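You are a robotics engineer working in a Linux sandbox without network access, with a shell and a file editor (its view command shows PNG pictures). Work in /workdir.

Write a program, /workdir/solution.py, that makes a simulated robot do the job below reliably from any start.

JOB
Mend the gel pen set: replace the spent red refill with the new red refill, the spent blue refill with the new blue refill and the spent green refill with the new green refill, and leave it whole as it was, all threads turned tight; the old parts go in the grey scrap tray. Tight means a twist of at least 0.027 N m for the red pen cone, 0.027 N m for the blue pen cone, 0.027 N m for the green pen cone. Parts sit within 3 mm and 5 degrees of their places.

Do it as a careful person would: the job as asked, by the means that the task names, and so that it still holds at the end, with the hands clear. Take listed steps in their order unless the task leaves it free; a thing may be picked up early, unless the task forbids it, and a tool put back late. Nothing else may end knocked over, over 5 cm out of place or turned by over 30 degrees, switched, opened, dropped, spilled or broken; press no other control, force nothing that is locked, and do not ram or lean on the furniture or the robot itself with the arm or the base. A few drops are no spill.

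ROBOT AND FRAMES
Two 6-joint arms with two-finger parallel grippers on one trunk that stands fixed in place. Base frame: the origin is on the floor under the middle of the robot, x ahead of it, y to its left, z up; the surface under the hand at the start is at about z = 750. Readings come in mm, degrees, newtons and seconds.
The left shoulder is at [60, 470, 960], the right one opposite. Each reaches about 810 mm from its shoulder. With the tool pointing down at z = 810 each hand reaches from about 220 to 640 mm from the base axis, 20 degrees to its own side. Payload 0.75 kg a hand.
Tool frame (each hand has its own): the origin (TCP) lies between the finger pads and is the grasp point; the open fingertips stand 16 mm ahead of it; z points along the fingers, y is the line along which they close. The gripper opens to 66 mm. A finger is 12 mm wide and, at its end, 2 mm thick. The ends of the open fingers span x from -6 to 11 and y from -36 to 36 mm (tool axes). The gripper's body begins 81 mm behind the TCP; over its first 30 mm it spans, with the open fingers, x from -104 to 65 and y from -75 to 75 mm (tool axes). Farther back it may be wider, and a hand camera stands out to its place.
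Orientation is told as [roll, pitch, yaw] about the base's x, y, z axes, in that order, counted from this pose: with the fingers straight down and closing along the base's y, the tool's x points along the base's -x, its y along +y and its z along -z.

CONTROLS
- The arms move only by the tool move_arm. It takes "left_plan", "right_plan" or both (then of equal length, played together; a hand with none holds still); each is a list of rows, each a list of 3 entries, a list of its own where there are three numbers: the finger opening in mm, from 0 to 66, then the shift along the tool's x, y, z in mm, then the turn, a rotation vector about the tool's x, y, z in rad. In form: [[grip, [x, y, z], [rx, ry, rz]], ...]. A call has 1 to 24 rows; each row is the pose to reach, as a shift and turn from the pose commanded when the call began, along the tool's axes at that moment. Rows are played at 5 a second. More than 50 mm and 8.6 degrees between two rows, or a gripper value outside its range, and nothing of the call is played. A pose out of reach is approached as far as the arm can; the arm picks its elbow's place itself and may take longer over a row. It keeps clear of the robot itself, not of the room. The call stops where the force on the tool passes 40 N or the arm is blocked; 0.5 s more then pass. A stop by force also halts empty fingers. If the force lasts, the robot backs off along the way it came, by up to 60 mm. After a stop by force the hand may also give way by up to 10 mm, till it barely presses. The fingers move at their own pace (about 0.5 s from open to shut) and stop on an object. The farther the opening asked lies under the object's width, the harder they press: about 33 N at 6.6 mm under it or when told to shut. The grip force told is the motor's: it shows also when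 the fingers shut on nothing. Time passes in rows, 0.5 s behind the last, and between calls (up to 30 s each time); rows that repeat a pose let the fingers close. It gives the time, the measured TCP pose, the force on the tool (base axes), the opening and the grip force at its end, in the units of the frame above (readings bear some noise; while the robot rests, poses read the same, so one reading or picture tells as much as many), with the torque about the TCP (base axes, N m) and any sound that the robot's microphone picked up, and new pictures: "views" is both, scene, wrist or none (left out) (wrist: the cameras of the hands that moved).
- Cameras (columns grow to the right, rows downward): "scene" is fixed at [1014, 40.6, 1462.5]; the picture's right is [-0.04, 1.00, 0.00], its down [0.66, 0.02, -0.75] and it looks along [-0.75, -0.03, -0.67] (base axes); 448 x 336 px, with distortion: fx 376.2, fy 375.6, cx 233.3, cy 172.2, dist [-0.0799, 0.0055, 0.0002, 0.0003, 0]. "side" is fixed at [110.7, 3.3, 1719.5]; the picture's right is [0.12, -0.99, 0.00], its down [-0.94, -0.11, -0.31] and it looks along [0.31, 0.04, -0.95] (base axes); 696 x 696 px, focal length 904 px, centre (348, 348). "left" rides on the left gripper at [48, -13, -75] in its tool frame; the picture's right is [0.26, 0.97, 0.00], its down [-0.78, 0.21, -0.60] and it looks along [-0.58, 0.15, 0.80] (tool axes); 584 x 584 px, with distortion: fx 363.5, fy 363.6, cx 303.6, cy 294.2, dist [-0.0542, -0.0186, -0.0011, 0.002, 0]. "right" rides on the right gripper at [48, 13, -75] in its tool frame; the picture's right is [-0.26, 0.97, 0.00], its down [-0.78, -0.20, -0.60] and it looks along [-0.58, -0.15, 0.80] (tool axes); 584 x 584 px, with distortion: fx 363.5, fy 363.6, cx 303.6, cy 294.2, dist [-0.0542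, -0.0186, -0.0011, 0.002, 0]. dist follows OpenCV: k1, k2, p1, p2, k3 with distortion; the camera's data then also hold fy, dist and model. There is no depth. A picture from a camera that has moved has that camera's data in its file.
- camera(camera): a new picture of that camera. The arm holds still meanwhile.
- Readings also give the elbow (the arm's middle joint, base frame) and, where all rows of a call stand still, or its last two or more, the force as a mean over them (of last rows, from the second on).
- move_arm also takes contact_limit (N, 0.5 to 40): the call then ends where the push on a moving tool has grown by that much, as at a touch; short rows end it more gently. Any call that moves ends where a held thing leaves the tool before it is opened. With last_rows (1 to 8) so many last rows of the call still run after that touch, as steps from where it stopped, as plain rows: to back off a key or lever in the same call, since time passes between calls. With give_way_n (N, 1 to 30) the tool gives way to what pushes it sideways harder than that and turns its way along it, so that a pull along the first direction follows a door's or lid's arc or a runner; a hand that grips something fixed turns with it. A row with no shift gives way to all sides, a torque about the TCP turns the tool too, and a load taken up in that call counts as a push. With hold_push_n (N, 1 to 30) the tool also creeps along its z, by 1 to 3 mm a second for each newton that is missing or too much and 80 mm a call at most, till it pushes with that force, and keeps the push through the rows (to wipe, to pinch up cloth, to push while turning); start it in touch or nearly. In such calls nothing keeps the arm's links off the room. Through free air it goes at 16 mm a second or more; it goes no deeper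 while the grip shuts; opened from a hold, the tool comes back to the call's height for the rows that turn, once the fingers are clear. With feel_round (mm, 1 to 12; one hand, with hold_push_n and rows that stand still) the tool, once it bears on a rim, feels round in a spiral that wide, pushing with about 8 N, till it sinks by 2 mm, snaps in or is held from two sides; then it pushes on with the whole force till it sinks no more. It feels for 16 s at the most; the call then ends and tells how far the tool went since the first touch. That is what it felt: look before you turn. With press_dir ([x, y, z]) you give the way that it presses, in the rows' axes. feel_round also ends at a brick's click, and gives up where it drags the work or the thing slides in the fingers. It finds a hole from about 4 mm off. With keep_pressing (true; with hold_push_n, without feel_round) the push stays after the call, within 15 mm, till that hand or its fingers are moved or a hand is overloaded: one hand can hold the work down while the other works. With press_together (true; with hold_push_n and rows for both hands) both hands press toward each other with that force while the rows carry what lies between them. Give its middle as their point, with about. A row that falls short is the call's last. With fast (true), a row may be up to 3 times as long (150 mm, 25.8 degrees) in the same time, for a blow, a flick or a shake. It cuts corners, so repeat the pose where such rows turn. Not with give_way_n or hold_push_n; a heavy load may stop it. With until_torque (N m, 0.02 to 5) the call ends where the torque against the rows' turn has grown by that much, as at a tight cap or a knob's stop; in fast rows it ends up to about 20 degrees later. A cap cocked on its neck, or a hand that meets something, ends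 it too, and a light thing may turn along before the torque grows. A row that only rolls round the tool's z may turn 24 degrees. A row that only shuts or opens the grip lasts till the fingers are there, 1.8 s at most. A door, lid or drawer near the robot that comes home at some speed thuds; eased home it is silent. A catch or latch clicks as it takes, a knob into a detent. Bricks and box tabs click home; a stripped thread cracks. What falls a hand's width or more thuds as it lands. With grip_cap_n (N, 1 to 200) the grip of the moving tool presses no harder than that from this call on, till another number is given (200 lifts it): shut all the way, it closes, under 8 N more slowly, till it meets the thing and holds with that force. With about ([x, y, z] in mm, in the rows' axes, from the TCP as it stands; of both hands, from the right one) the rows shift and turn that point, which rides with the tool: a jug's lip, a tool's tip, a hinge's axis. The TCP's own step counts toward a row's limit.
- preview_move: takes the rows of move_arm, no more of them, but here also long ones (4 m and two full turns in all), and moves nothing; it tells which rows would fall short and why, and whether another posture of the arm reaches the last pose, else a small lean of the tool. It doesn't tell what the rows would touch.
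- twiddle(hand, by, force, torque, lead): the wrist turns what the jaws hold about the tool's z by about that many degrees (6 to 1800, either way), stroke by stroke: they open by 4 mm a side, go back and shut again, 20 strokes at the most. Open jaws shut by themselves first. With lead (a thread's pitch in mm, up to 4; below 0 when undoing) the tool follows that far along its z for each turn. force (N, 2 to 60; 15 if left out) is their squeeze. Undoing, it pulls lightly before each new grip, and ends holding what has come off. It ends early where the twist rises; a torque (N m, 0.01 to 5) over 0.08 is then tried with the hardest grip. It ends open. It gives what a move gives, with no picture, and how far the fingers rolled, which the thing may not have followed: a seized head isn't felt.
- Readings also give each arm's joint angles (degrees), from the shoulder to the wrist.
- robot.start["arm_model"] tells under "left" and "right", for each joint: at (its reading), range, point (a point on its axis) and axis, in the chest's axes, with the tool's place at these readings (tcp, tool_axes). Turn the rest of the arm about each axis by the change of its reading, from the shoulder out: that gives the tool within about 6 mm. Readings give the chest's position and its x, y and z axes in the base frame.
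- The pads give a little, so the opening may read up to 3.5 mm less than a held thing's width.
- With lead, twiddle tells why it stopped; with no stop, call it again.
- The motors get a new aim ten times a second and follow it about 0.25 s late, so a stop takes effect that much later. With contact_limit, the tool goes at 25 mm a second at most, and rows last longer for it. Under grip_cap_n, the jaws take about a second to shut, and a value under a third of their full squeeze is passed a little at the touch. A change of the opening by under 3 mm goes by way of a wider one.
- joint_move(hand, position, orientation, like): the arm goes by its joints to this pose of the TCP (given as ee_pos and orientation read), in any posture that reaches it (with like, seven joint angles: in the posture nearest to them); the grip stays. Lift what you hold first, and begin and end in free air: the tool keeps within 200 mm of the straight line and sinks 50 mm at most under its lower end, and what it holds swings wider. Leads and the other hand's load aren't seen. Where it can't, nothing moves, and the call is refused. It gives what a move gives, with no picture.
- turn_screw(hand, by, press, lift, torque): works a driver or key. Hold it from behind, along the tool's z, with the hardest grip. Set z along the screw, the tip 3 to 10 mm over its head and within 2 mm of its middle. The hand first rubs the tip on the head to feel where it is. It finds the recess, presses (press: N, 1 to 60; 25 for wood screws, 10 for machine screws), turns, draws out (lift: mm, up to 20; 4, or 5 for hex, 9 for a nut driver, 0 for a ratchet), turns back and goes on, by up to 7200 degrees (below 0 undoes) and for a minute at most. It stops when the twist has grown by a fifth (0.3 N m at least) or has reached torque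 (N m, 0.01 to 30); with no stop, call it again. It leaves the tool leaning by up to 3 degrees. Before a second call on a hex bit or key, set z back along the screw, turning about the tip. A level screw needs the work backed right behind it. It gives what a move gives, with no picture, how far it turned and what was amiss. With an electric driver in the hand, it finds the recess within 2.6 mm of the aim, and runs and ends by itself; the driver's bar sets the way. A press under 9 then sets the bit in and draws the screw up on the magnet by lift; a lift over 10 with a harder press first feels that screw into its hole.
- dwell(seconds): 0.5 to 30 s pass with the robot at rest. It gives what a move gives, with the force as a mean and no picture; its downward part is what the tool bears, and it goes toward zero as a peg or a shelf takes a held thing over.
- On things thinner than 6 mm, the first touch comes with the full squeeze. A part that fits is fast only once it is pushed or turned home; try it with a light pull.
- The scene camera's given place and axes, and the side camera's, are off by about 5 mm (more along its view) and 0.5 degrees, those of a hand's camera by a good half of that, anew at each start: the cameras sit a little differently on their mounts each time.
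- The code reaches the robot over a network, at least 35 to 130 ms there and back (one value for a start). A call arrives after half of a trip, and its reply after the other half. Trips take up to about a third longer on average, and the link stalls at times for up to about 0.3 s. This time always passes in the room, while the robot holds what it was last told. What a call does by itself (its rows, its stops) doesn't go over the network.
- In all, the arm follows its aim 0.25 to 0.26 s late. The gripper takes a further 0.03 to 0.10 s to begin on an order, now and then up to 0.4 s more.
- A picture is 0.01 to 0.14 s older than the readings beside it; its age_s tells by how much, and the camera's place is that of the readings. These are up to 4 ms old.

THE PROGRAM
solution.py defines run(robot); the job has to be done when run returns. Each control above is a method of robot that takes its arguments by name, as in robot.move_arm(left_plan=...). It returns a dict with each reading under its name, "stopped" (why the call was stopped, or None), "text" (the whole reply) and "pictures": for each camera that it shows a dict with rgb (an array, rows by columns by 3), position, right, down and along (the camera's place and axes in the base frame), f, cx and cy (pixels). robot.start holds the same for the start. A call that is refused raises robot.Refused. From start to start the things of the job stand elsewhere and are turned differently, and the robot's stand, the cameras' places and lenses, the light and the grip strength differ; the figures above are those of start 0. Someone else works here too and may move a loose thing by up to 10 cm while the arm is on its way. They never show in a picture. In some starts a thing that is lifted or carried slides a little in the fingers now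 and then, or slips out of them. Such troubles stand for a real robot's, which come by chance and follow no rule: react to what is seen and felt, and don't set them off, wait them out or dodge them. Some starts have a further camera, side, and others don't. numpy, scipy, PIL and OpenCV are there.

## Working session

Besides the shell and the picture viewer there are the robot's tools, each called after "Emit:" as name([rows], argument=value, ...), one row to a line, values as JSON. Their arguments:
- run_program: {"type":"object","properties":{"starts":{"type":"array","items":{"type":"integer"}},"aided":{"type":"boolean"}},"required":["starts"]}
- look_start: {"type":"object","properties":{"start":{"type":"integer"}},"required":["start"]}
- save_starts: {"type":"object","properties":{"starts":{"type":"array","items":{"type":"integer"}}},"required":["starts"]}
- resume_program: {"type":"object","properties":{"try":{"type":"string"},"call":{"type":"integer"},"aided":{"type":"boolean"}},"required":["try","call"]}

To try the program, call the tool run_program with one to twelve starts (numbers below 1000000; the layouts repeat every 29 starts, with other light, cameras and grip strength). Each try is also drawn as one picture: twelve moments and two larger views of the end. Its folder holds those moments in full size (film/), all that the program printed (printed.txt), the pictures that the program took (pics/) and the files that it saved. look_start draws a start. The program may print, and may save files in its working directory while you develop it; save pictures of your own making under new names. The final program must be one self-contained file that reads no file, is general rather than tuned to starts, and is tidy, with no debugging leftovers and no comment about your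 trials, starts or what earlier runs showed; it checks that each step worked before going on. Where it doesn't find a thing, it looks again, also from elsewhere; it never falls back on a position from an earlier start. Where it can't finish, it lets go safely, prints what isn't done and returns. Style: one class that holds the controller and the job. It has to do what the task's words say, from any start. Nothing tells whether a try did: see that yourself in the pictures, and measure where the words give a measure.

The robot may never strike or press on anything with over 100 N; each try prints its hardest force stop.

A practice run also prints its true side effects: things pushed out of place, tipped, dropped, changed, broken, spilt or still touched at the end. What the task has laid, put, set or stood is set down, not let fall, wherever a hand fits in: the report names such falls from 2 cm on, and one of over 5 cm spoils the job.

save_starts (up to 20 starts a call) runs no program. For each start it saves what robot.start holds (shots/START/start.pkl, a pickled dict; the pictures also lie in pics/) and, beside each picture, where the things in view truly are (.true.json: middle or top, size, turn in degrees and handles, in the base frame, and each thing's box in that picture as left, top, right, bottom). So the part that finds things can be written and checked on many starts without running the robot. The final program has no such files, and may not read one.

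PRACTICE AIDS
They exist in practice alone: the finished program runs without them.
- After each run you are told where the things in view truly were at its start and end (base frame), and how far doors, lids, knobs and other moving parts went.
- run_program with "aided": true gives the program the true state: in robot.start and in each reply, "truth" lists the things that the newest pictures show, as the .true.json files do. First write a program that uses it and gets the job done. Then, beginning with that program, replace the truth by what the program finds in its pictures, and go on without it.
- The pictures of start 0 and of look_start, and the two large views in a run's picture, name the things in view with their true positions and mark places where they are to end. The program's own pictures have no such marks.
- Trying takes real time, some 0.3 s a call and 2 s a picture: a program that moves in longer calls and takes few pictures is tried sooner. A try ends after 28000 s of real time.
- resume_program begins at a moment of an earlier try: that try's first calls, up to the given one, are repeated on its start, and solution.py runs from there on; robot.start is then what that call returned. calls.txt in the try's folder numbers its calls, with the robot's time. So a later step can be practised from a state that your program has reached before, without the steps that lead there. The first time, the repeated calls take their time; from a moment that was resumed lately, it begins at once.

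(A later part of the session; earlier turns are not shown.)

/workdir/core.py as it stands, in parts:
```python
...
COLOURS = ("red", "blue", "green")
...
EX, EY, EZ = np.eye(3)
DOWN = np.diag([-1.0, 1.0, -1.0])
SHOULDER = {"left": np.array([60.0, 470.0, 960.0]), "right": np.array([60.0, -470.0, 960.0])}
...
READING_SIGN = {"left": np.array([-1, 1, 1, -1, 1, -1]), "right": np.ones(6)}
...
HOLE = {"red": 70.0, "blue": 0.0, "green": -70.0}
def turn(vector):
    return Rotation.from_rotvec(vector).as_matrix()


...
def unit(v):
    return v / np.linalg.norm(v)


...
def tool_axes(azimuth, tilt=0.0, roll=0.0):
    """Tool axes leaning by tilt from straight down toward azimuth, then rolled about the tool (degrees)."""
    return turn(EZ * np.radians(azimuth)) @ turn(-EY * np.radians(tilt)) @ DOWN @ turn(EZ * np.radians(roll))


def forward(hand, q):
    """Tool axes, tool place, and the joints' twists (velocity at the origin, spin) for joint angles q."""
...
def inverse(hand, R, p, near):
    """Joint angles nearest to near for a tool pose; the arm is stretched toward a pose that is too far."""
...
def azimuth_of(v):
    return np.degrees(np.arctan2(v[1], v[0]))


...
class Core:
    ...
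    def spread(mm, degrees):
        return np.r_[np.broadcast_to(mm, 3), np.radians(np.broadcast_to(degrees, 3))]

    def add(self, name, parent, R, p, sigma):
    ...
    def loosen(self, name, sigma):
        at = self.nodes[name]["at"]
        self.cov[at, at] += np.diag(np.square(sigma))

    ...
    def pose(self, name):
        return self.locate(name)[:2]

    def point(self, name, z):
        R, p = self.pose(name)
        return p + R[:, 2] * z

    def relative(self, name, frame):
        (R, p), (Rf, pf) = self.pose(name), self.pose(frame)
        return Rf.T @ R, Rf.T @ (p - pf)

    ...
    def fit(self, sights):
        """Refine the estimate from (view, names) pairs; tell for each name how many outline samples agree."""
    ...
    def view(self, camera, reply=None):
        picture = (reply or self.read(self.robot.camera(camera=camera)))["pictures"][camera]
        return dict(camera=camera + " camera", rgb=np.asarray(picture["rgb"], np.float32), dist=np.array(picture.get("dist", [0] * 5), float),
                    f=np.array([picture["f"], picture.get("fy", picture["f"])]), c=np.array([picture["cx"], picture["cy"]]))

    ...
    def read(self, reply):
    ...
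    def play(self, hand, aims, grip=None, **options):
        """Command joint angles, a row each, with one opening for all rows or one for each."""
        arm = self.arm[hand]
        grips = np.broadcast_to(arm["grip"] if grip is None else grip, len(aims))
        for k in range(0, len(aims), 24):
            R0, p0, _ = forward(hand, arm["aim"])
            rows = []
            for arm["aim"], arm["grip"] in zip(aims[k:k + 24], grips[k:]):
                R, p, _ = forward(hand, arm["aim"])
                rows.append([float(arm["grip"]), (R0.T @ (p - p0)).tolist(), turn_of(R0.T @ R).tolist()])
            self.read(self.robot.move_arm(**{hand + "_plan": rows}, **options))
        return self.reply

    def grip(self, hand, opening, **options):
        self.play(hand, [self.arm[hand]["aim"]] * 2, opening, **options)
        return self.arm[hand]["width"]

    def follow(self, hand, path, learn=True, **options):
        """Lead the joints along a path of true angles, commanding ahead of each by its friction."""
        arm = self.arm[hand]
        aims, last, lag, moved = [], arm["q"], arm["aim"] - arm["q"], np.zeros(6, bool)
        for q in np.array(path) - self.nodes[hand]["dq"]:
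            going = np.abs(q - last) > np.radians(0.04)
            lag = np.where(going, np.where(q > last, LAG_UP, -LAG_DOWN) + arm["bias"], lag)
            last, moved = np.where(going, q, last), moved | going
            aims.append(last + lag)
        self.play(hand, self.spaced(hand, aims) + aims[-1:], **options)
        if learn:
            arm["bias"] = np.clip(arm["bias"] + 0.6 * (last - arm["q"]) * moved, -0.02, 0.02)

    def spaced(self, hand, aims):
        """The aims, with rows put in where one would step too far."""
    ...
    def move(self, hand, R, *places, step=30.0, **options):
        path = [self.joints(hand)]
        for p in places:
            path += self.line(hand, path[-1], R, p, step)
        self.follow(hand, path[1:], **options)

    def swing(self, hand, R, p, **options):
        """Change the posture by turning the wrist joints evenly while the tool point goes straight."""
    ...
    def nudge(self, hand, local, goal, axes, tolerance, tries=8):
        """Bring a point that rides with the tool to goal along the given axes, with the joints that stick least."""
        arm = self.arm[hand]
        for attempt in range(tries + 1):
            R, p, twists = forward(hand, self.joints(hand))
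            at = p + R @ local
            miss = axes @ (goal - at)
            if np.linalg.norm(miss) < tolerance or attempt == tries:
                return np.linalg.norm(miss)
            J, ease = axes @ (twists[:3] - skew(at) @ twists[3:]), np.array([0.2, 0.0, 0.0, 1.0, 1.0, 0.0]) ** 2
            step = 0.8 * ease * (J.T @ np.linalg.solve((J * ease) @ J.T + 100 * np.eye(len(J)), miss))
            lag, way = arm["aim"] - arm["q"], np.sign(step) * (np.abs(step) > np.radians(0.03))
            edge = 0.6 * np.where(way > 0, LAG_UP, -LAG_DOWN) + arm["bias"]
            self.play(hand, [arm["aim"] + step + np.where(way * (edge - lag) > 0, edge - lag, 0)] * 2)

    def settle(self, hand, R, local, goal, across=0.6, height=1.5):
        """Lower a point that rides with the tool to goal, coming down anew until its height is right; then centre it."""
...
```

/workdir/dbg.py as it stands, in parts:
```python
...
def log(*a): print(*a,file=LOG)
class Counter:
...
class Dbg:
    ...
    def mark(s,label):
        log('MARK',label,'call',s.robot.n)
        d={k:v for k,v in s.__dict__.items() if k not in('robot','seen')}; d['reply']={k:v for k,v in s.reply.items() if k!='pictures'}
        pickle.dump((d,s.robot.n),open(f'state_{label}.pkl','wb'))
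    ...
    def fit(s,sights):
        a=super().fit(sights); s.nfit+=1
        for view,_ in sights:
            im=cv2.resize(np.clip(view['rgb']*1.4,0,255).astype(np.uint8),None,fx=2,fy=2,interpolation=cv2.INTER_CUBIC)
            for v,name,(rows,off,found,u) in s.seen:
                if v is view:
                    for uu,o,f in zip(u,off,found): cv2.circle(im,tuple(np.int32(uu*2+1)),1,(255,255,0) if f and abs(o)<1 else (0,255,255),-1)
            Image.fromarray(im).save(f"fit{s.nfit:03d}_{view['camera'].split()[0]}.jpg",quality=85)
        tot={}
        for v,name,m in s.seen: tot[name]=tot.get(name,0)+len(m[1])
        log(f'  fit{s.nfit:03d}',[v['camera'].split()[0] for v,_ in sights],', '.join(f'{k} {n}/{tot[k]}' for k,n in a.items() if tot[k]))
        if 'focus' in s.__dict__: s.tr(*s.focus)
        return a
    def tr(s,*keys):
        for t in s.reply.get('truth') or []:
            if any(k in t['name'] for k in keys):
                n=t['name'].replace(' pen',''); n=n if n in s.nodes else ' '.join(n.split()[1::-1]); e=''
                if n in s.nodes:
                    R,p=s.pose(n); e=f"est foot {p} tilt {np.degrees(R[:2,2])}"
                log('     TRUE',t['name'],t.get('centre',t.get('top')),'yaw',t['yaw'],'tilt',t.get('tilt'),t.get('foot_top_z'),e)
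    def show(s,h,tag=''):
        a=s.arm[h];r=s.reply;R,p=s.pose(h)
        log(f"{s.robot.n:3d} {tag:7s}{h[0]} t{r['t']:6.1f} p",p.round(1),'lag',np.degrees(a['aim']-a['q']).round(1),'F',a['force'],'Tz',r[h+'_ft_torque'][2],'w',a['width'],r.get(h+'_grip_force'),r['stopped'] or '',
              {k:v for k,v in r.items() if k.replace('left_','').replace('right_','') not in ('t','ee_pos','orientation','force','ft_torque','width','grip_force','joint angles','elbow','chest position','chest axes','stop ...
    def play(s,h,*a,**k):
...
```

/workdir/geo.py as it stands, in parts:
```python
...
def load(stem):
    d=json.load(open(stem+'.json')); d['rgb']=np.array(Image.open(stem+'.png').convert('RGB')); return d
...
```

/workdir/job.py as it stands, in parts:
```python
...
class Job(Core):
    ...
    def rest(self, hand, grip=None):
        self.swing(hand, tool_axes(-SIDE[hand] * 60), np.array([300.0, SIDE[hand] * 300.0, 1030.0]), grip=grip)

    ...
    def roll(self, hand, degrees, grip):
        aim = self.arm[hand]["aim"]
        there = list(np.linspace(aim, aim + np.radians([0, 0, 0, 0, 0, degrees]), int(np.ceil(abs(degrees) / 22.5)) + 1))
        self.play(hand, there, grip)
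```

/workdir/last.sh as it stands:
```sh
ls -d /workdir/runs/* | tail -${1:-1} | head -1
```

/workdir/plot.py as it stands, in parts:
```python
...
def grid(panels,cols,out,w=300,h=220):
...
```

```bash
cd /workdir; cat > lg.sh <<'EOF'
sed -e 's/  */ /g' -e 's/\[ /[/g' -e 's/ \]/]/g' -e 's/TRUE //' -e 's/\.0\([],]\)/\1/g' ${1:-$(/workdir/last.sh)}/log.txt | cut -c1-${2:-230}
EOF
chmod +x lg.sh; ./lg.sh | grep -v 'roll l' | head -150
```

```text
 1 move l t 1.6 p [378. 50.3 998.9] lag [0.1 0.5 -0.9 -0. -0.1 0.6] F [-6.8 9.3 -2.8] Tz 0.04 w 66.1 0.1 
 fit001 ['left'] stand 43/47, red barrel 27/34, red cap 20/24, left 68/68
 3 swing l t 4.7 p [299.9 301.3 1034.7] lag [-0.3 -0.1 0. 0.3 0.4 -0.3] F [5.5 -4.7 2.3] Tz 0.01 w 66.1 0.0 
 4 move r t 6.9 p [380.7 -151.7 978.4] lag [0.1 0.2 0.2 -0.4 -0.2 0.2] F [2.8 3.2 3.1] Tz -0.09 w 66.1 0.1 
 fit002 ['right'] stand 74/84, blue barrel 30/34, blue cap 22/24, green barrel 30/34, green cap 22/24, right 68/68
 6 swing r t 11.8 p [386.1 -30.4 980.7] lag [-0.3 0.3 0.7 -0.8 -0.1 0.8] F [-0.2 0.8 3.] Tz -0.13 w 26.1 0.0 
 7 move r t 14.0 p [422. -19.8 858.6] lag [0.2 0.2 -0.1 -0.2 -0.1 0.1] F [-4.7 -6.2 4.] Tz -0.19 w 26.1 0.1 
 fit003 ['right'] stand 36/41, red barrel 17/34, red cap 10/24, blue barrel 12/19
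 red pen barrel [460, 0, 827] yaw -90.0 tilt 0 [767, 888] est foot [460.02 0.01 767.01] tilt [0.23 0.08]
 red pen cone [460, 0, 890] yaw -90.0 tilt 0 [880, 899] est foot [460.47 0.16 880.] tilt [0.23 0.08]
 red pen cap [460, -1, 897] yaw -90.0 tilt 0 [878, 915] est foot [460.47 0.16 878.] tilt [0.23 0.08]
 9 move r t 15.4 p [453.1 -2.1 852.2] lag [0.1 0.3 -0.5 0.3 0. -0.2] F [-5.1 -6.7 4.4] Tz -0.18 w 26.1 0.0 
 fit004 ['right'] stand 24/28, red barrel 15/34, red cap 5/24, blue barrel 0/9
 red pen barrel [460, 0, 827] yaw -90.0 tilt 0 [767, 888] est foot [460.02 0.02 767.] tilt [0.24 0.06]
 red pen cone [460, 0, 890] yaw -90.0 tilt 0 [880, 899] est foot [460.49 0.14 880.] tilt [0.24 0.06]
 red pen cap [460, -1, 897] yaw -90.0 tilt 0 [878, 915] est foot [460.49 0.14 878.] tilt [0.24 0.06]
 11 nudge r t 16.6 p [453.9 -2.3 852.2] lag [0. 0.2 -0.2 -0. 0.5 0.4] F [-4.4 -5.6 3.] Tz -0.02 w 26.1 0.1 
 miss 0.46
 12 grip r t 17.7 p [454. -2.1 852.3] lag [0. 0.2 -0.1 0. 0.4 0.2] F [-3.9 -4.6 3.7] Tz -0.16 w 9.7 28.0 
 fit005 ['right'] stand 24/28, red barrel 14/21, red cap 5/13, blue barrel 0/10
 red pen barrel [460, 0, 828] yaw -90.0 tilt 0 [767, 888] est foot [460.26 0.63 766.19] tilt [-0.32 -0.11]
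 red pen cone [460, 1, 890] yaw -90.0 tilt 0 [881, 900] est foot [459.63 0.4 879.19] tilt [-0.32 -0.11]
 red pen cap [460, -1, 897] yaw -90.0 tilt 0 [878, 916] est foot [459.64 0.41 877.19] tilt [-0.32 -0.11]
MARK held call 13
 14 swing l t 20.2 p [412.9 58.5 982.9] lag [0.2 1. -1.4 0.1 -0.1 0.2] F [-7.5 7.3 -2.2] Tz -0.01 w 23.6 0.1 
 15 move l t 21.6 p [460.5 4.4 942.9] lag [-0.1 0.1 -0.1 0.1 -0.1 -0.2] F [-11.4 12.8 -3.5] Tz -0.01 w 23.6 0.1 
 fit006 ['left'] stand 22/25, red barrel 10/27, red cap 24/24
 red pen barrel [460, 0, 828] yaw -90.0 tilt 0 [767, 888] est foot [460.92 0.84 766.56] tilt [-0.18 -0.29]
 red pen cone [460, 1, 890] yaw -90.0 tilt 0 [881, 900] est foot [460.57 0.26 879.55] tilt [-0.18 -0.29]
 red pen cap [460, -1, 897] yaw -90.0 tilt 0 [878, 916] est foot [460.58 0.27 877.55] tilt [-0.18 -0.29]
 17 move l t 22.8 p [461.8 4.1 913.] lag [0.1 -0.1 1.1 -0.1 -0.8 0.] F [0.7 -1.4 2.8] Tz 0.0 w 23.6 0.1 
 18 nudge l t 23.8 p [458. 5.8 906.6] lag [-0.2 0. -0.1 0.1 0.4 -0.] F [4.1 -5.5 1.9] Tz -0.05 w 23.6 0.1 
 19 nudge l t 24.7 p [459.6 4.3 907.] lag [-0.2 0. -0.2 -0.1 -0.3 -0.] F [-2.8 4.5 1.1] Tz -0.04 w 23.6 0.1 
 miss 0.5
 fit007 ['left'] stand 17/17, red barrel 11/26, red cap 24/24
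 red pen barrel [461, 0, 827] yaw -90.0 tilt 0 [767, 888] est foot [461.07 0.76 766.59] tilt [-0.21 -0.18]
 red pen cone [461, 1, 890] yaw -90.0 tilt 0 [880, 900] est foot [460.66 0.4 879.59] tilt [-0.21 -0.18]
 red pen cap [461, -1, 897] yaw -90.0 tilt 0 [878, 915] est foot [460.67 0.41 877.59] tilt [-0.21 -0.18]
 21 move l t 26.2 p [458.3 6.4 905.3] lag [-0.3 -0.1 -0.3 -0.1 -0.1 -0.2] F [4.3 -3.9 0.6] Tz -0.07 w 23.6 0.1 
 22 move l t 27.6 p [460.4 2.5 914.1] lag [-0.2 -0.2 0.6 -0.2 -0.2 -0.1] F [3.3 -3.7 1.4] Tz -0.05 w 23.6 0.0 
 23 nudge l t 28.6 p [458.3 5.3 913.] lag [-0.2 -0.3 0.9 0.1 -0.6 0.1] F [-0.8 1.9 0.6] Tz -0.03 w 23.6 0.1 
 24 nudge l t 29.5 p [458.3 4.4 913.] lag [-0.1 -0.3 0.8 -0.1 -0.7 0.2] F [-2.6 2.1 0.9] Tz -0.02 w 23.6 0.0 
 25 nudge l t 30.5 p [459.9 3. 913.7] lag [-0.2 -0.3 0.9 0.3 -0.3 0.1] F [2. -1.7 2.2] Tz -0.01 w 23.6 0.1 
 26 nudge l t 31.4 p [458.7 5.9 911.9] lag [-0.2 -0.4 0.9 0. -0.4 0.1] F [-1.7 1.5 1.1] Tz 0.05 w 23.6 0.0 
 27 nudge l t 32.4 p [458.4 5.5 911.9] lag [-0.2 -0.4 0.8 -0.1 -0.7 0.] F [-6.9 8.6 -0.1] Tz -0.05 w 23.6 0.0 
 28 nudge l t 33.3 p [459.3 3.9 913.9] lag [-0.2 -0.4 1.1 -0.1 -0.8 0.] F [1.3 -1.7 2.3] Tz -0.01 w 23.6 0.1 
 miss 0.25
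 29 grip l t 34.5 p [459.6 3.5 914.] lag [-0.2 -0.3 1. -0. -0.6 0.1] F [-2.3 2.7 1.5] Tz -0.02 w 11.4 27.7 
 fit008 ['left', 'right'] stand 39/43, red barrel 26/47, red cap 20/32, blue barrel 0/10
 red pen barrel [461, 1, 827] yaw -89.0 tilt 0 [767, 888] est foot [461.31 1.32 766.19] tilt [-0.29 -0.19]
 red pen cone [461, 1, 890] yaw -89.0 tilt 0 [880, 900] est foot [460.74 0.95 879.19] tilt [-0.29 -0.19]
 red pen cap [461, 0, 897] yaw -89.0 tilt 0 [878, 915] est foot [461.8 -1.75 873.49] tilt [0.14 -1.2]
 32 move l t 36.6 p [459.2 1.6 942.5] lag [0.2 -0.6 1. -0.1 -0.9 0.4] F [-5.9 5.6 -1.2] Tz 0.0 w 11.4 28.1 {'heard': 'pop'}
 fit009 ['left', 'right'] stand 49/57, red barrel 21/48, red cap 14/34, blue barrel 8/17, red cone 28/53
 red pen barrel [461, 1, 828] yaw -89.0 tilt 1 [767, 888] est foot [461.96 1.39 766.22] tilt [-0.31 -0.32]
 red pen cone [461, 1, 890] yaw -89.0 tilt 1 [880, 900] est foot [461.34 0.75 879.22] tilt [-0.31 -0.32]
 red pen cap [459, -1, 928] yaw -89.0 tilt 1 [910, 947] est foot [460.09 -2.44 906.33] tilt [1.19 -1.14]
 35 move l t 40.7 p [270.3 160.8 825.6] lag [-0.4 0.6 0.1 0.6 -0.1 -1.2] F [0. -1.7 3.6] Tz -0.07 w 11.4 27.7 
 fit010 ['left'] red cap 14/24
 red pen barrel [461, 1, 828] yaw -89.0 tilt 1 [767, 888] est foot [462.14 1.41 766.22] tilt [-0.3 -0.33]
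 red pen cone [461, 1, 890] yaw -89.0 tilt 1 [880, 900] est foot [461.54 0.75 879.22] tilt [-0.3 -0.33]
 red pen cap [273, 153, 809] yaw -88.0 tilt 3 [790, 827] est foot [272.79 154.83 787.56] tilt [-0.35 0.59]
 37 move l t 43.1 p [269.9 158.9 795.5] lag [-0.2 0.6 0.6 -0. -0.8 -0.1] F [-0.2 -0.2 4.1] Tz -0.1 w 11.4 28.0 
 fit011 ['left'] red cap 14/24
 red pen barrel [461, 1, 828] yaw -89.0 tilt 1 [767, 888] est foot [462.14 1.41 766.22] tilt [-0.3 -0.34]
 red pen cone [461, 1, 890] yaw -89.0 tilt 1 [880, 900] est foot [461.54 0.75 879.22] tilt [-0.3 -0.34]
 red pen cap [273, 152, 778] yaw -88.0 tilt 2 [759, 797] est foot [272.09 153.29 757.43] tilt [0.09 0.07]
 39 grip l t 44.3 p [270.3 158.3 795.5] lag [-0.1 0.6 0.5 -0.5 -0.4 0.4] F [0.6 -0.9 2.5] Tz -0.01 w 24.1 0.0 
 40 move l t 45.5 p [272.1 158.7 845.4] lag [0.1 -0.9 0.1 -0.4 -0. 0.3] F [1.1 -0.4 -5.8] Tz 0.06 w 24.1 0.1 
 fit012 ['left'] red cap 22/24
 red pen barrel [461, 1, 828] yaw -89.0 tilt 1 [767, 888] est foot [462.14 1.52 766.23] tilt [-0.31 -0.34]
 red pen cone [462, 1, 890] yaw -89.0 tilt 1 [880, 900] est foot [461.53 0.84 879.22] tilt [-0.31 -0.34]
 red pen cap [273, 152, 777] yaw -88.0 tilt 0 [759, 796] est foot [272.33 153.41 758.97] tilt [0. 0.]
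 42 move l t 47.1 p [269. 162.7 959.6] lag [0. -0.4 -0.9 -0.1 0.7 0.2] F [0.8 -1.4 -4.7] Tz 0.03 w 24.1 0.0 
MARK uncapped call 42
 43 move l t 49.5 p [439.5 31.7 945.9] lag [0. 0.7 -0.9 0.2 0.2 0.2] F [-9.4 9.1 -3.] Tz 0.05 w 24.1 0.1 
 44 move l t 50.6 p [457.5 2.1 933.7] lag [0.1 0.1 0.5 -0.1 -0.8 0.2] F [-12.2 12.5 -1.9] Tz 0.02 w 24.1 0.0 
 fit013 ['left'] stand 20/22, red barrel 13/27, red cone 31/33
 red pen barrel [461, 1, 828] yaw -89.0 tilt 1 [767, 888] est foot [462.86 0.57 766.18] tilt [-0.26 -0.41]
 red pen cone [462, 1, 890] yaw -89.0 tilt 1 [880, 900] est foot [462.35 -0.24 879.17] tilt [-0.26 -0.41]
 red pen cap [273, 152, 777] yaw -88.0 tilt 0 [759, 796] est foot [272.39 153.59 758.98] tilt [0. 0.]
 46 move l t 52.1 p [461.6 0.9 898.1] lag [0.3 -0.3 1.7 -0.3 -1. 0.6] F [0.2 -1.5 3.5] Tz -0.01 w 24.1 0.0 
 47 nudge l t 53.0 p [461.5 4.5 894.3] lag [0.1 -0.3 1.1 0.2 -0.2 0.3] F [1.9 -2.9 1.3] Tz 0.04 w 24.1 0.0 
 miss 1.16
 fit014 ['left'] stand 18/19, red barrel 14/24, red cone 32/33
 red pen barrel [461, 1, 828] yaw -89.0 tilt 1 [767, 888] est foot [462.91 0.2 766.04] tilt [-0.22 -0.41]
 red pen cone [462, 1, 890] yaw -89.0 tilt 1 [880, 900] est foot [462.48 -0.6 879.04] tilt [-0.22 -0.41]
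 red pen cap [273, 152, 777] yaw -88.0 tilt 0 [759, 796] est foot [272.38 153.59 758.98] tilt [0. 0.]
 49 move l t 54.5 p [461. 4.7 892.6] lag [-0.2 -0.6 1.3 -0.2 -1.2 0.3] F [-6.2 6.4 -1.6] Tz 0.04 w 24.1 0.1 
 50 move l t 55.8 p [460. 3.7 889.2] lag [-0. -0.8 0.5 -0.4 -0.3 0.6] F [9.6 -10. 0.8] Tz -0.02 w 24.1 0.1 
 51 move l t 57.2 p [462. 3.7 901.3] lag [0.1 -0.3 0.7 -0.1 -0.5 0.1] F [6.5 -4.9 2.6] Tz -0.02 w 24.1 0.1 
 52 move l t 58.5 p [461.1 2.8 901.1] lag [-0.1 -0.1 0.6 -0.2 -0.4 0.1] F [-0.4 1.1 0.3] Tz -0.03 w 24.1 0.1 
 53 move l t 59.9 p [460.5 2.8 899.7] lag [-0.1 0. 0.4 -0.2 -0.3 0.3] F [1.4 -0.8 2.] Tz -0.03 w 24.1 0.1 
 54 nudge l t 60.8 p [460.3 2.8 899.5] lag [-0.1 0. 0.3 0.2 -0.2 0.2] F [3.5 -3.2 1.3] Tz -0.03 w 24.1 0.0 
 55 nudge l t 61.7 p [461.3 3. 899.5] lag [-0. 0. 0.3 0. -0.1 0.3] F [0.3 -0.8 1.9] Tz -0.02 w 24.1 0.0 
 miss 0.38
 fit015 ['left', 'right'] stand 41/45, red barrel 28/47, blue barrel 0/9, red cone 32/47
 red pen barrel [461, 1, 828] yaw -89.0 tilt 1 [767, 888] est foot [462.2 1.55 766.22] tilt [-0.09 -0.61]
 red pen cone [462, 1, 890] yaw -89.0 tilt 1 [880, 900] est foot [462.01 0.35 879.22] tilt [-0.09 -0.61]
 red pen cap [273, 152, 777] yaw -88.0 tilt 0 [759, 796] est foot [272.33 153.76 758.98] tilt [0. 0.]
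MARK atcone call 57
 59 stroke l t 66.7 p [458.5 2.1 897.7] lag [0.2 -0.1 0.5 -0. -0.7 -0.1] F [-0.1 -0.1 5.3] Tz -0.01 w 7.6 16.1 
 red pen barrel [462, -1, 828] yaw -87.0 tilt 3 [767, 888] est foot [463.92 0.3 766.24] tilt [0.04 -0.94]
 red pen cone [465, -1, 890] yaw 9.0 tilt 5 [880, 900] est foot [463.99 -1.56 879.22] tilt [0.04 -0.94]
 62 stroke l t 73.0 p [462.1 2.9 898.3] lag [-0.1 -0.2 0.7 -0. -0.4 -0.2] F [2.4 -1.1 3.8] Tz -0.1 w 9.7 12.4 
 red pen barrel [462, 0, 828] yaw -87.0 tilt 2 [767, 888] est foot [463.13 0.84 766.14] tilt [-0.14 -0.72]
 red pen cone [463, 1, 891] yaw 146.0 tilt 4 [881, 901] est foot [462.85 -0.57 879.13] tilt [-0.14 -0.72]
 65 stroke l t 82.9 p [459.9 2.8 896.5] lag [0.1 -0.3 0.6 0. -0.6 -0.3] F [-5.4 4.7 0.7] Tz -0.04 w 9.5 17.5 
 red pen barrel [461, 0, 828] yaw -86.0 tilt 1 [767, 888] est foot [463.01 0.99 766.13] tilt [-0.22 -0.61]
 red pen cone [463, 2, 892] yaw -73.0 tilt 6 [881, 902] est foot [462.58 -0.22 879.13] tilt [-0.22 -0.61]
 68 stroke l t 88.8 p [461.2 4.2 896.8] lag [-0. -0.2 0.5 -0.1 -0.6 -0.5] F [-1.5 2. 0.6] Tz -0.04 w 9.9 16.6 
 red pen barrel [461, 1, 828] yaw -86.0 tilt 1 [767, 888] est foot [462.25 1.4 766.22] tilt [-0.36 -0.3]
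 red pen cone [462, 3, 892] yaw 69.0 tilt 6 [882, 902] est foot [461.54 0.81 879.22] tilt [-0.36 -0.3]
 71 stroke l t 98.8 p [461.4 2.3 896.6] lag [0. -0.5 1. -0. -0.6 -0.3] F [6.8 -6.1 5.2] Tz -0.06 w 9.9 12.9 
 red pen barrel [462, 0, 828] yaw -86.0 tilt 2 [767, 888] est foot [463.07 1.12 766.25] tilt [-0.18 -0.83]
 red pen cone [464, 1, 893] yaw -148.0 tilt 5 [883, 903] est foot [462.72 -0.52 879.24] tilt [-0.18 -0.83]
 74 stroke l t 108.8 p [462.3 4.5 895.7] lag [-0.1 -0.4 0.7 -0.2 -0.6 -0.3] F [-0.7 1.9 0.1] Tz -0.06 w 10.8 11.8 
 red pen barrel [460, 1, 828] yaw -85.0 tilt 2 [767, 888] est foot [461.95 1.57 766.23] tilt [-0.43 -0.22]
 red pen cone [461, 3, 894] yaw 43.0 tilt 5 [884, 904] est foot [461.09 1.14 879.23] tilt [-0.43 -0.22]
 77 stroke l t 118.5 p [462.5 6.8 893.6] lag [-0.4 -0.4 0.3 0. -0.6 -0.2] F [-0.6 1.3 0.2] Tz -0.03 w 0.0 17.7 
 red pen barrel [464, -2, 828] yaw -85.0 tilt 2 [767, 888] est foot [465.41 -0.95 765.96] tilt [-0.1 -0.95]
 red pen cone [466, -3, 893] yaw 163.0 tilt 3 [883, 903] est foot [465.22 -2.82 878.95] tilt [-0.1 -0.95]
 80 stroke l t 122.5 p [467.6 6.9 897.2] lag [-0.7 -0.4 1. -0.1 -0.4 -139.7] F [2. -2.2 0.8] Tz 0.03 w 0.0 1.3 stopped in row 1 (left hand): the held thing left the tool; the commanded pose is now the measured one {'stopped in row
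 red pen barrel [464, -2, 828] yaw -83.0 tilt 2 [767, 888] est foot [464.72 -0.88 766.05] tilt [-0.35 -0.47]
 red pen cone [462, -1, 893] yaw -68.0 tilt 2 [883, 903] est foot [464.03 -1.8 879.04] tilt [-0.35 -0.47]
 83 stroke l t 128.0 p [469.3 9. 896.4] lag [-0.7 -0.6 1.1 -0.7 -0.6 -80.5] F [-5.5 4.8 -1.9] Tz 0.04 w 0.0 22.0 
 red pen barrel [461, 1, 828] yaw -83.0 tilt 1 [767, 888] est foot [461.65 1.8 765.84] tilt [0.01 -0.91]
 red pen cone [462, -1, 893] yaw -89.0 tilt 1 [883, 903] est foot [461.68 0.01 878.82] tilt [0.01 -0.91]
 86 stroke l t 133.7 p [469.1 8. 897.9] lag [-0.6 -0.5 1.3 -0.8 -0.7 -80.6] F [2.6 -2.4 0.9] Tz -0.05 w 0.1 14.0 
 red pen barrel [459, 2, 828] yaw -82.0 tilt 1 [767, 888] est foot [460.39 2.78 765.64] tilt [0.01 -0.91]
 red pen cone [460, 0, 893] yaw -38.0 tilt 7 [883, 904] est foot [460.42 0.98 878.63] tilt [0.01 -0.91]
 89 stroke l t 139.2 p [468.8 6. 900.3] lag [-0.5 -0.6 1.8 -0.6 -0.9 -140.8] F [-3.4 2.7 -1.6] Tz 0.0 w 0.0 8.1 stopped in row 8 (left hand): the held thing left the tool; the commanded pose is now the measured one {'stopped in ro
 red pen barrel [459, 3, 828] yaw -83.0 tilt 0 [767, 888] est foot [459.44 3.33 765.8] tilt [-0.01 -0.7]
 red pen cone [458, 3, 893] yaw -98.0 tilt 0 [884, 903] est foot [459.42 1.95 878.8] tilt [-0.01 -0.7]
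 92 stroke l t 144.7 p [468.7 4.6 903.6] lag [-0.4 -0.7 2.6 -0.9 -1.4 -80.4] F [-2.5 1.7 0.6] Tz -0.03 w 0.0 0.1 
 red pen barrel [458, 4, 828] yaw -83.0 tilt 1 [767, 888] est foot [458.38 4.56 765.83] tilt [-0.15 -0.54]
 red pen cone [456, 4, 893] yaw -99.0 tilt 1 [883, 903] est foot [458.08 3.5 878.82] tilt [-0.15 -0.54]
MARK stroked call 94
```

```bash
cd /workdir && cat > solution.py <<'EOF'
import sys; sys.path.insert(0,'/workdir')
from dbg import *
from job import *
class X(Job): pass
def run(robot):
    s=X(robot); h='left'; sg=READING_SIGN[h]
    s.rest('right')
    def jm(q):
        R,p,_=forward(h,q); a=np.degrees(q)*sg
        r=robot.joint_move(hand=h,position=p.tolist(),orientation=Rotation.from_matrix(R@DOWN.T).as_euler('xyz',degrees=True).tolist(),like=np.insert(a,2,0).tolist())
        s.read(r); s.arm[h]['aim']=q; return r
    J=lambda:np.array(s.reply['left_joint angles'])[[0,1,3,4,5,6]]*sg
    for tag,R,p in (('far',tool_axes(-70,14),[460.,0,945]),('near',tool_axes(-70),[330.,120,945])):
        s.move(h,R,np.array(p)); a0=s.arm[h]['aim'].copy(); L=[]
        for k in list(range(0,8))+list(range(8,-3,-1)):
            d=np.radians(np.array([.4,1,1,.8,.8,.8])*k*0.125); r=jm(a0+d); L.append(np.r_[np.degrees(d),np.degrees(s.arm[h]['q']-a0),J()-np.degrees(a0)])
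            if k<2: log(r['t'])
        pickle.dump(np.array(L),open(tag+'.pkl','wb'))
        for k in range(6):
            s.roll(h,70 if k==0 else 140*(-1)**k,20); log(tag,s.reply['t'],s.reply['left_ee_pos'],J()-np.degrees(s.arm[h]['aim']))
    log(r['text'])
EOF
```

```text
(no output)
```

Emit:
run_program(starts=[1])

```text
start 1: the program ran to its end; ended at 63 s after 53 calls; force stops 0; side effects: none; picture: runs/016_start1/film.png
truly, at the start (base frame, mm): red pen barrel middle [460.0, 0.0, 827.0], turned -90.0 degrees; new red refill middle [400.0, 100.0, 823.0], turned -90.0 degrees; blue pen barrel middle [460.0, -70.0, 827.0], turned -90.0 degrees; new blue refill middle [400.0, 200.0, 823.0], turned -90.0 degrees; green pen barrel middle [460.0, -140.0, 827.0], turned -90.0 degrees; new green refill middle [400.0, 150.0, 823.0], turned -90.0 degrees; red pen cone middle [460.0, 0.0, 890.0], turned -90.0 degrees; red pen cap middle [460.0, -1.0, 897.0], turned -90.0 degrees; blue pen cone middle [460.0, -70.0, 890.0], turned -90.0 degrees; blue pen cap middle [460.0, -72.0, 897.0], turned -90.0 degrees; green pen cone middle [460.0, -140.0, 890.0], turned -90.0 degrees; green pen cap middle [460.0, -141.0, 897.0], turned -90.0 degrees; spent red refill middle [460.0, 0.0, 839.0], turned -90.0 degrees; spent green refill middle [460.0, -140.0, 839.0], turned -90.0 degrees; grey scrap tray top [390.0, -305.0, 763.0], turned -90.0 degrees; gel pen work board middle [400.0, -70.0, 774.0], turned -90.0 degrees
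truly, at the end (base frame, mm): red pen barrel middle [460.0, -1.0, 827.0], turned -92.0 degrees; new red refill middle [400.0, 100.0, 823.0], turned -90.0 degrees; blue pen barrel middle [460.0, -70.0, 827.0], turned -90.0 degrees; new blue refill middle [400.0, 200.0, 823.0], turned -90.0 degrees; green pen barrel middle [460.0, -140.0, 827.0], turned -90.0 degrees; new green refill middle [400.0, 150.0, 823.0], turned -90.0 degrees; red pen cone middle [460.0, -1.0, 890.0], turned -92.0 degrees; red pen cap middle [460.0, -2.0, 897.0], turned -92.0 degrees; blue pen cone middle [460.0, -70.0, 890.0], turned -90.0 degrees; blue pen cap middle [460.0, -72.0, 897.0], turned -90.0 degrees; green pen cone middle [460.0, -140.0, 890.0], turned -90.0 degrees; green pen cap middle [460.0, -142.0, 897.0], turned -90.0 degrees; spent red refill middle [460.0, -1.0, 839.0], turned -92.0 degrees; spent blue refill middle [460.0, -70.0, 839.0], turned -90.0 degrees; spent green refill middle [460.0, -140.0, 839.0], turned -90.0 degrees; grey scrap tray top [390.0, -305.0, 763.0], turned -90.0 degrees
```

```bash
cd /workdir; ./lg.sh | head -40; python3 -c "
import pickle,plot,numpy as np,glob
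d=sorted(glob.glob('runs/*'))[-1]
L={t:pickle.load(open(f'{d}/{t}.pkl','rb')) for t in ('far','near')}
plot.grid([(f'{t} q{j+1}',[(L[t][:,j],L[t][:,6+j]),(L[t][:,j],L[t][:,12+j])]) for t in L for j in range(6)],6,'m.png',240,220)
"
```

```text
7.3
8.0
18.5
19.3
20.0
20.8
far 22.9 [460.1, 2.2, 920.4] [0.13 1.33 2.35 0.03 -1.12 0.09]
far 25.1 [460.7, 1.7, 925] [0.13 1.23 1.75 0.13 -0.82 0.59]
far 27.5 [461.1, 0.9, 931.5] [0.13 1.53 0.05 0.23 0.28 -0.21]
far 29.6 [460.5, 0.6, 929.9] [0.13 1.33 0.75 0.03 -0.12 0.69]
far 31.8 [460.4, 0.9, 928.8] [0.03 1.33 0.65 0.13 -0.02 -0.41]
far 33.9 [461.2, -0.1, 935.6] [0.03 1.43 -0.55 0.13 0.48 0.19]
37.8
38.5
48.9
49.6
50.4
51.1
near 52.7 [328.9, 121.8, 939.3] [0.21 1.54 0.65 0.01 0.01 -0.46]
near 54.8 [328.5, 121.4, 939.8] [0.11 1.54 0.55 0.01 0.01 0.44]
near 57.0 [328.6, 120.7, 940.4] [0.11 1.44 0.55 0.01 -0.19 -0.26]
near 59.1 [327.9, 119.9, 941.2] [0.01 1.34 0.55 0.01 -0.09 0.24]
near 61.2 [327.5, 120.7, 941.4] [0.01 1.34 0.55 0.01 0.21 -0.36]
near 63.4 [328.1, 120, 941.8] [0.01 1.34 0.55 0.01 -0.09 0.54]
t: 51.1
left_ee_pos: [328.4, 122.6, 937.8]
left_orientation: [-0.1, 0.6, -70.4]
left_force: [1.7, -1.3, -4.1]
left_ft_torque: [0.12, -0.01, -0.03]
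left_width: 20.3
left_grip_force: 0.0
left_joint angles: [52.4, 19, 0, 87.8, -0.1, 73.8, -18]
left_elbow: [153.5, 349.3, 1224.3]
right_ee_pos: [298.1, -303.8, 1034]
right_orientation: [-0.4, -0.9, 59.8]
right_force: [0.3, 1.1, -1.3]
right_ft_torque: [-0.03, -0.03, -0.04]
right_width: 66.1
right_grip_force: 0.0
right_joint angles: [34.9, -13.3, 0, 109.4, 0, 82.9, -24.9]
```

View /workdir/m.png

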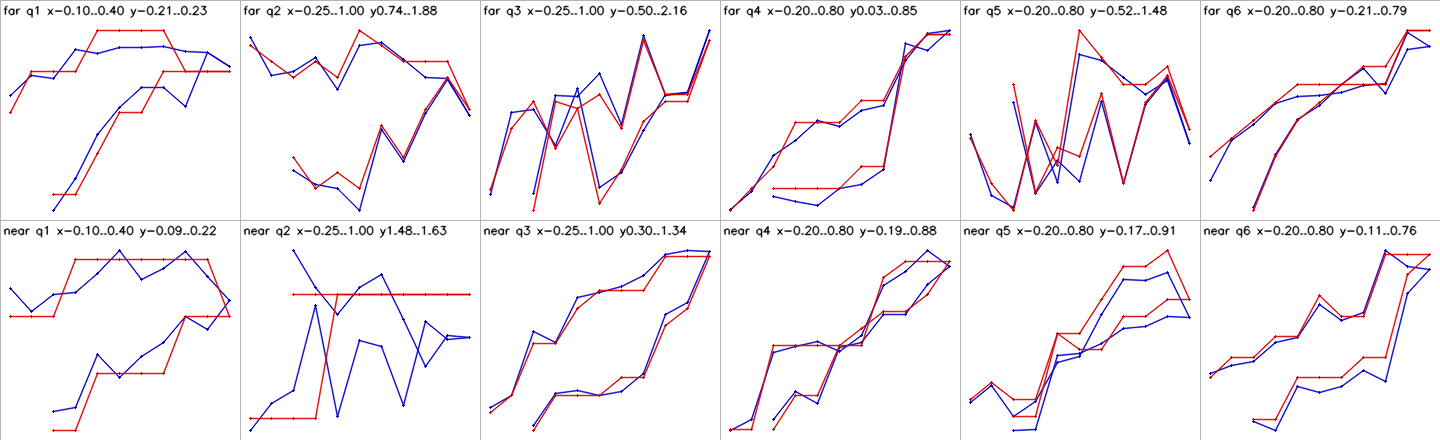

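```bash
cd /workdir && python3 - <<'EOF'
s=open('core.py').read()
s=s.replace('''            self.read(self.robot.move_arm(**{hand + "_plan": rows}, **options))
        return self.reply
''','''            self.read(self.robot.move_arm(**{hand + "_plan": rows}, **options))
            if self.reply["stopped"]:
                arm["aim"] = arm["q"].copy()
                break
        return self.reply
''')
s=s.replace('''self.play(hand, [self.arm[hand]["aim"]] * 2, opening, **options)''','''self.play(hand, [self.arm[hand]["aim"]], opening, **options)''')
s=s.replace('''self.play(hand, self.spaced(hand, aims) + aims[-1:], **options)''','''self.play(hand, self.spaced(hand, aims), **options)''')
s=s.replace('''np.array([0.2, 0.0, 0.0, 1.0, 1.0, 0.0]) ** 2''','''np.array([0.15, 0.0, 0.15, 1.0, 1.0, 1.0]) ** 2''')
s=s.replace('''edge - lag, 0)] * 2)''','''edge - lag, 0)])''')
open('core.py','w').write(s)
s=open('dbg.py').read()
s=s.replace("if 'focus' in s.__dict__: s.tr(*s.focus)","s.tr(*[k for k in s.__dict__.get('focus',[]) if any(k.replace(' pen','')==n or ' '.join(k.split()[1::-1])==n for n in a)])")
s=s.replace("""'mean force') and 'allow' not in k} or '')""","""'mean force') and 'allow' not in k and 'stopped' not in k} or '')""")
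open('dbg.py','w').write(s)
EOF
cat > job.py <<'EOF'
from core import *

SIDE = {"left": 1, "right": -1}
LEVEL = np.eye(3)[:2]
BOARD = 759.0
PADS = np.array([3.0, 0, 7.0])
TIPS = np.array([1.5, 0, 14.0])
UPRIGHT = tool_axes(92)


class Job(Core):
    def look(self, hands, names):
        return self.fit([(self.view(h), list(names) + ([h] if self.arm[h]["width"] > 60 else [])) for h in hands])

    def landmarks(self):
        return ["stand"] + [c + k for c in COLOURS for k in (" barrel", " cap")]

    def rest(self, hand, grip=None):
        self.swing(hand, tool_axes(-SIDE[hand] * 60), np.array([300.0, SIDE[hand] * 300.0, 1030.0]), grip=grip)

    def take(self, hand, name, height, force):
        """Shut the fingers on a part at a height along it; from now on it rides with the hand."""
        width = self.grip(hand, 0, grip_cap_n=force)
        R, p = self.relative(name, hand)
        at = (p + R[:, 2] * height) * [1, 0, 1]
        R = turn(np.cross(R[:, 2], unit(R[:, 2] * [1, 0, 1]))) @ R
        self.add(name, hand, R, at - R[:, 2] * height, self.spread(1.0, [1.0, 1.0, 0]))
        return width

    def carrying(self, hand, name, R, foot, axis=EZ):
        """The tool pose near the axes R that puts a held part's foot at a place and its axis along a direction."""
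        Rp, pp = self.relative(name, hand)
        R = turn(np.cross((R @ Rp)[:, 2], axis)) @ R
        return R, foot - R @ pp

    def level(self, p):
        """Axes of the right tool for gripping an upright thing at p from the side."""
        return tool_axes(azimuth_of(p - SHOULDER["right"]) - 23, 82)

    def grip_barrel(self, colour):
        barrel = colour + " barrel"
        R = self.level(self.point(barrel, 82))
        back = unit(R[:, 2] * [-1, -1, 0])
        self.swing("right", R, self.point(barrel, 82) + back * 70 + 110 * EZ, grip=26)
        self.move("right", R, self.point(barrel, 92) + back * 70, self.point(barrel, 92) + back * 45)
        self.look(["right"], self.landmarks())
        self.move("right", R, self.point(barrel, 82) - R @ PADS, step=15)
        self.look(["right"], self.landmarks())
        self.nudge("right", PADS, self.point(barrel, 82), R.T[1:2], 0.6)
        self.take("right", barrel, 82, 200)

    def to_work(self, colour):
        barrel = colour + " barrel"
        R, p = self.pose("right")
        self.move("right", R, p + 50 * EZ, step=12)
        self.move("right", R, p + 50 * EZ - 75 * EX)
        R, p = self.carrying("right", barrel, tool_axes(45, 82), self.work)
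        self.move("right", R, p + 55 * EZ, p + 12 * EZ)
        self.look(["right"], [barrel])
        self.stand_firm(colour)

    def stand_firm(self, colour):
        R, p = self.carrying("right", colour + " barrel", tool_axes(45, 82), self.work)
        self.move("right", R, p + 3 * EZ, p - 6 * EZ, step=5, learn=False)
        self.loosen(colour + " barrel", self.spread(0.3, [0.3, 0.3, 0]))

    def come_over(self, name, height, names, across=0.6):
        """Bring the open left fingertips from above round an upright part, to a height along it."""
        self.move("left", UPRIGHT, self.point(name, height + 30) - UPRIGHT @ TIPS, grip=22)
        self.look(["left"], names)
        self.settle("left", UPRIGHT, TIPS, self.point(name, height), 2.0, 1.2)
        self.look(["left"], names)
        self.nudge("left", TIPS, self.point(name, height), LEVEL, across)

    def park(self, name, spot):
        p = self.pose("left")[1]
        R, at = self.carrying("left", name, UPRIGHT, spot)
        self.move("left", R, np.r_[at[:2], p[2]], at + 20 * EZ)
        self.look(["left"], [name])
        R, at = self.carrying("left", name, UPRIGHT, spot)
        self.move("left", R, at + 5 * EZ, at - 5 * EZ, step=5, learn=False)
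        self.look(["left"], [name])
        self.add(name, None, np.eye(3), self.pose(name)[1], self.spread([1.0, 1.0, 0.5], 0))
        self.grip("left", 22)
        self.move("left", R, at + 40 * EZ)
        self.look(["left"], [name])
        self.move("left", R, np.r_[at[:2], 935])

    def roll(self, degrees, grip, **options):
        """Roll the left wrist about the line through the fingertips' grip point; the fingers move first."""
        path = [self.arm["left"]["aim"]]
        R0, p0, _ = forward("left", path[0])
        for angle in np.linspace(0, np.radians(degrees), int(np.ceil(abs(degrees) / 23)) + 1)[1:]:
            R = R0 @ turn(angle * EZ)
            path.append(inverse("left", R, p0 + (R0 - R) @ TIPS, path[-1]))
        self.play("left", path, grip, **options)

    def put_back(self, colour):
        barrel = colour + " barrel"
        hole = self.point("stand", 0) + self.pose("stand")[0][:, 1] * HOLE[colour]
        R, p = self.pose("right")
        self.move("right", R, p + 55 * EZ)
        R, p = self.carrying("right", barrel, self.level(hole), hole)
        self.move("right", R, p + 15 * EZ - 75 * EX, p + 15 * EZ, p + 6 * EZ)
        self.swing("left", tool_axes(-60, 25), hole + [-35, 115, 135], grip=66)
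        self.look(["left", "right"], self.landmarks())
        R, p = self.carrying("right", barrel, self.level(hole), hole)
        self.nudge("right", self.relative(barrel, "right")[1], hole, LEVEL, 0.5)
        self.look(["left"], self.landmarks())
        R, p = self.pose("right")
        self.move("right", R, p - 14 * EZ, step=4, learn=False)
        self.look(["left"], self.landmarks())
        self.move("right", R, p - (self.pose(barrel)[1][2] - hole[2] + 39 + p[2] - self.pose("right")[1][2]) * EZ, step=8, learn=False)
        self.look(["left"], self.landmarks())
        self.grip("right", 26)
        self.add(barrel, "stand", np.eye(3), np.array([0, HOLE[colour], -37.0]), self.spread([0.7, 0.7, 0.1], [0.5, 0.5, 0]))
        self.look(["left", "right"], self.landmarks())
EOF
cat > solution.py <<'EOF'
import sys; sys.path.insert(0,'/workdir')
from dbg import *
from job import *
class X(Dbg,Job): pass
def run(robot):
    s=X(Counter(robot)); sp=s.spread; yc=-70.
    s.add('stand',None,np.eye(3),np.array([460.,yc,804]),sp(0,0))
    for c,y in HOLE.items():
        s.add(c+' barrel','stand',np.eye(3),np.array([0,y,-37.]),sp([.1,.1,.1],[.3,.3,0]))
        s.add(c+' cap',c+' barrel',np.eye(3),111*EZ,sp(0,0)); s.add(c+' cone',c+' barrel',np.eye(3),113*EZ,sp(0,0))
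    s.work=np.array([330.,70,759])
    s.move('left',tool_axes(-20,10),np.array([380.,yc+120,1000])); s.look(['left'],s.landmarks())
    s.swing('left',UPRIGHT,np.array([300.,230,1000]))
    s.move('right',tool_axes(30,20),np.array([380.,yc-80,980])); s.look(['right'],s.landmarks())
    s.focus=['red pen barrel','red pen cap','red pen cone']
    s.grip_barrel('red'); s.to_work('red'); s.mark('work')
    pen=['red barrel','red cap']
    s.move('left',UPRIGHT,s.point('red cap',75)); s.look(['left','right'],pen)
    s.come_over('red cap',22,pen)
    s.take('left','red cap',22,200); s.look(['left','right'],pen)
    R0,p=s.pose('left'); s.move('left',R0,p+42*EZ,step=6,learn=False); s.look(['left','right'],pen+['red cone'])
    s.park('red cap',np.array([285.,225,759])); s.stand_firm('red'); s.mark('uncapped')
    pen=['red barrel','red cone']
    s.move('left',UPRIGHT,s.point('red cone',60))
    s.come_over('red cone',6.5,pen); s.look(['left','right'],pen); s.mark('atcone')
    for k in range(3):
        s.roll(300,17); s.view('right'); s.roll(-300,0,grip_cap_n=15); s.loosen('red cone',sp([.2,.2,1.5],[1,1,0])); s.look(['left','right'],pen)
    s.take('left','red cone',6,15); s.mark('stroked')
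    R0,p=s.pose('left'); s.move('left',R0,p+28*EZ,step=6,learn=False); s.look(['left','right'],pen)
    s.park('red cone',np.array([285.,175,759])); s.mark('unconed')
    s.move('left',UPRIGHT,s.point('red barrel',160)); s.look(['left','right'],['red barrel'])
    s.move('left',tool_axes(0,0),s.point('red barrel',150)+[-30,15,0],grip=66); s.look(['left'],['red barrel']); s.mark('seen')
    s.move('left',tool_axes(0,0),np.array([300.,250,1000]))
    s.put_back('red'); s.mark('back')
EOF
python3 -c "import job"
```

```text
(no output)
```

Emit:
run_program(starts=[1], aided=true)

```text
start 1: the program ran to its end; ended at 116 s after 111 calls; force stops 1, the hardest at 53 N; side effects: none; picture: runs/017_start1/film.png
truly, at the start (base frame, mm): red pen barrel middle [460.0, 0.0, 827.0], turned -90.0 degrees; new red refill middle [400.0, 100.0, 823.0], turned -90.0 degrees; blue pen barrel middle [460.0, -70.0, 827.0], turned -90.0 degrees; new blue refill middle [400.0, 200.0, 823.0], turned -90.0 degrees; green pen barrel middle [460.0, -140.0, 827.0], turned -90.0 degrees; new green refill middle [400.0, 150.0, 823.0], turned -90.0 degrees; red pen cone middle [460.0, 0.0, 890.0], turned -90.0 degrees; red pen cap middle [460.0, -1.0, 897.0], turned -90.0 degrees; blue pen cone middle [460.0, -70.0, 890.0], turned -90.0 degrees; blue pen cap middle [460.0, -72.0, 897.0], turned -90.0 degrees; green pen cone middle [460.0, -140.0, 890.0], turned -90.0 degrees; green pen cap middle [460.0, -141.0, 897.0], turned -90.0 degrees; spent red refill middle [460.0, 0.0, 839.0], turned -90.0 degrees; spent green refill middle [460.0, -140.0, 839.0], turned -90.0 degrees; grey scrap tray top [390.0, -305.0, 763.0], turned -90.0 degrees; gel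 pen work board middle [400.0, -70.0, 774.0], turned -90.0 degrees
truly, at the end (base frame, mm): red pen barrel middle [553.0, -20.0, 764.0], turned 142.0 degrees; new red refill middle [403.0, 99.0, 823.0], turned -90.0 degrees; blue pen barrel middle [462.0, -71.0, 827.0], turned -90.0 degrees; new blue refill middle [406.0, 198.0, 823.0], turned -90.0 degrees; green pen barrel middle [462.0, -141.0, 827.0], turned -90.0 degrees; new green refill middle [406.0, 148.0, 823.0], turned -90.0 degrees; red pen cone middle [591.0, 30.0, 765.0], turned 142.0 degrees; red pen cap middle [291.0, 224.0, 777.0], turned -70.0 degrees; blue pen cone middle [462.0, -71.0, 890.0], turned -90.0 degrees; blue pen cap middle [462.0, -73.0, 897.0], turned -90.0 degrees; green pen cone middle [462.0, -141.0, 890.0], turned -90.0 degrees; green pen cap middle [462.0, -143.0, 897.0], turned -90.0 degrees; spent red refill middle [560.0, -11.0, 764.0], turned 143.0 degrees; spent blue refill middle [462.0, -71.0, 839.0], turned -90.0 degrees; grey scrap tray top [391.0, -306.0, 763.0], turned -90.0 degrees; pen stand middle [462.0, -71.0, 781.0], turned -90.0 degrees
truly, parts that move: pen drawer slides from 0 (shut) to 300 (open) mm: 0 at the start, 0 to 0 on the way, 0 at the end
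```

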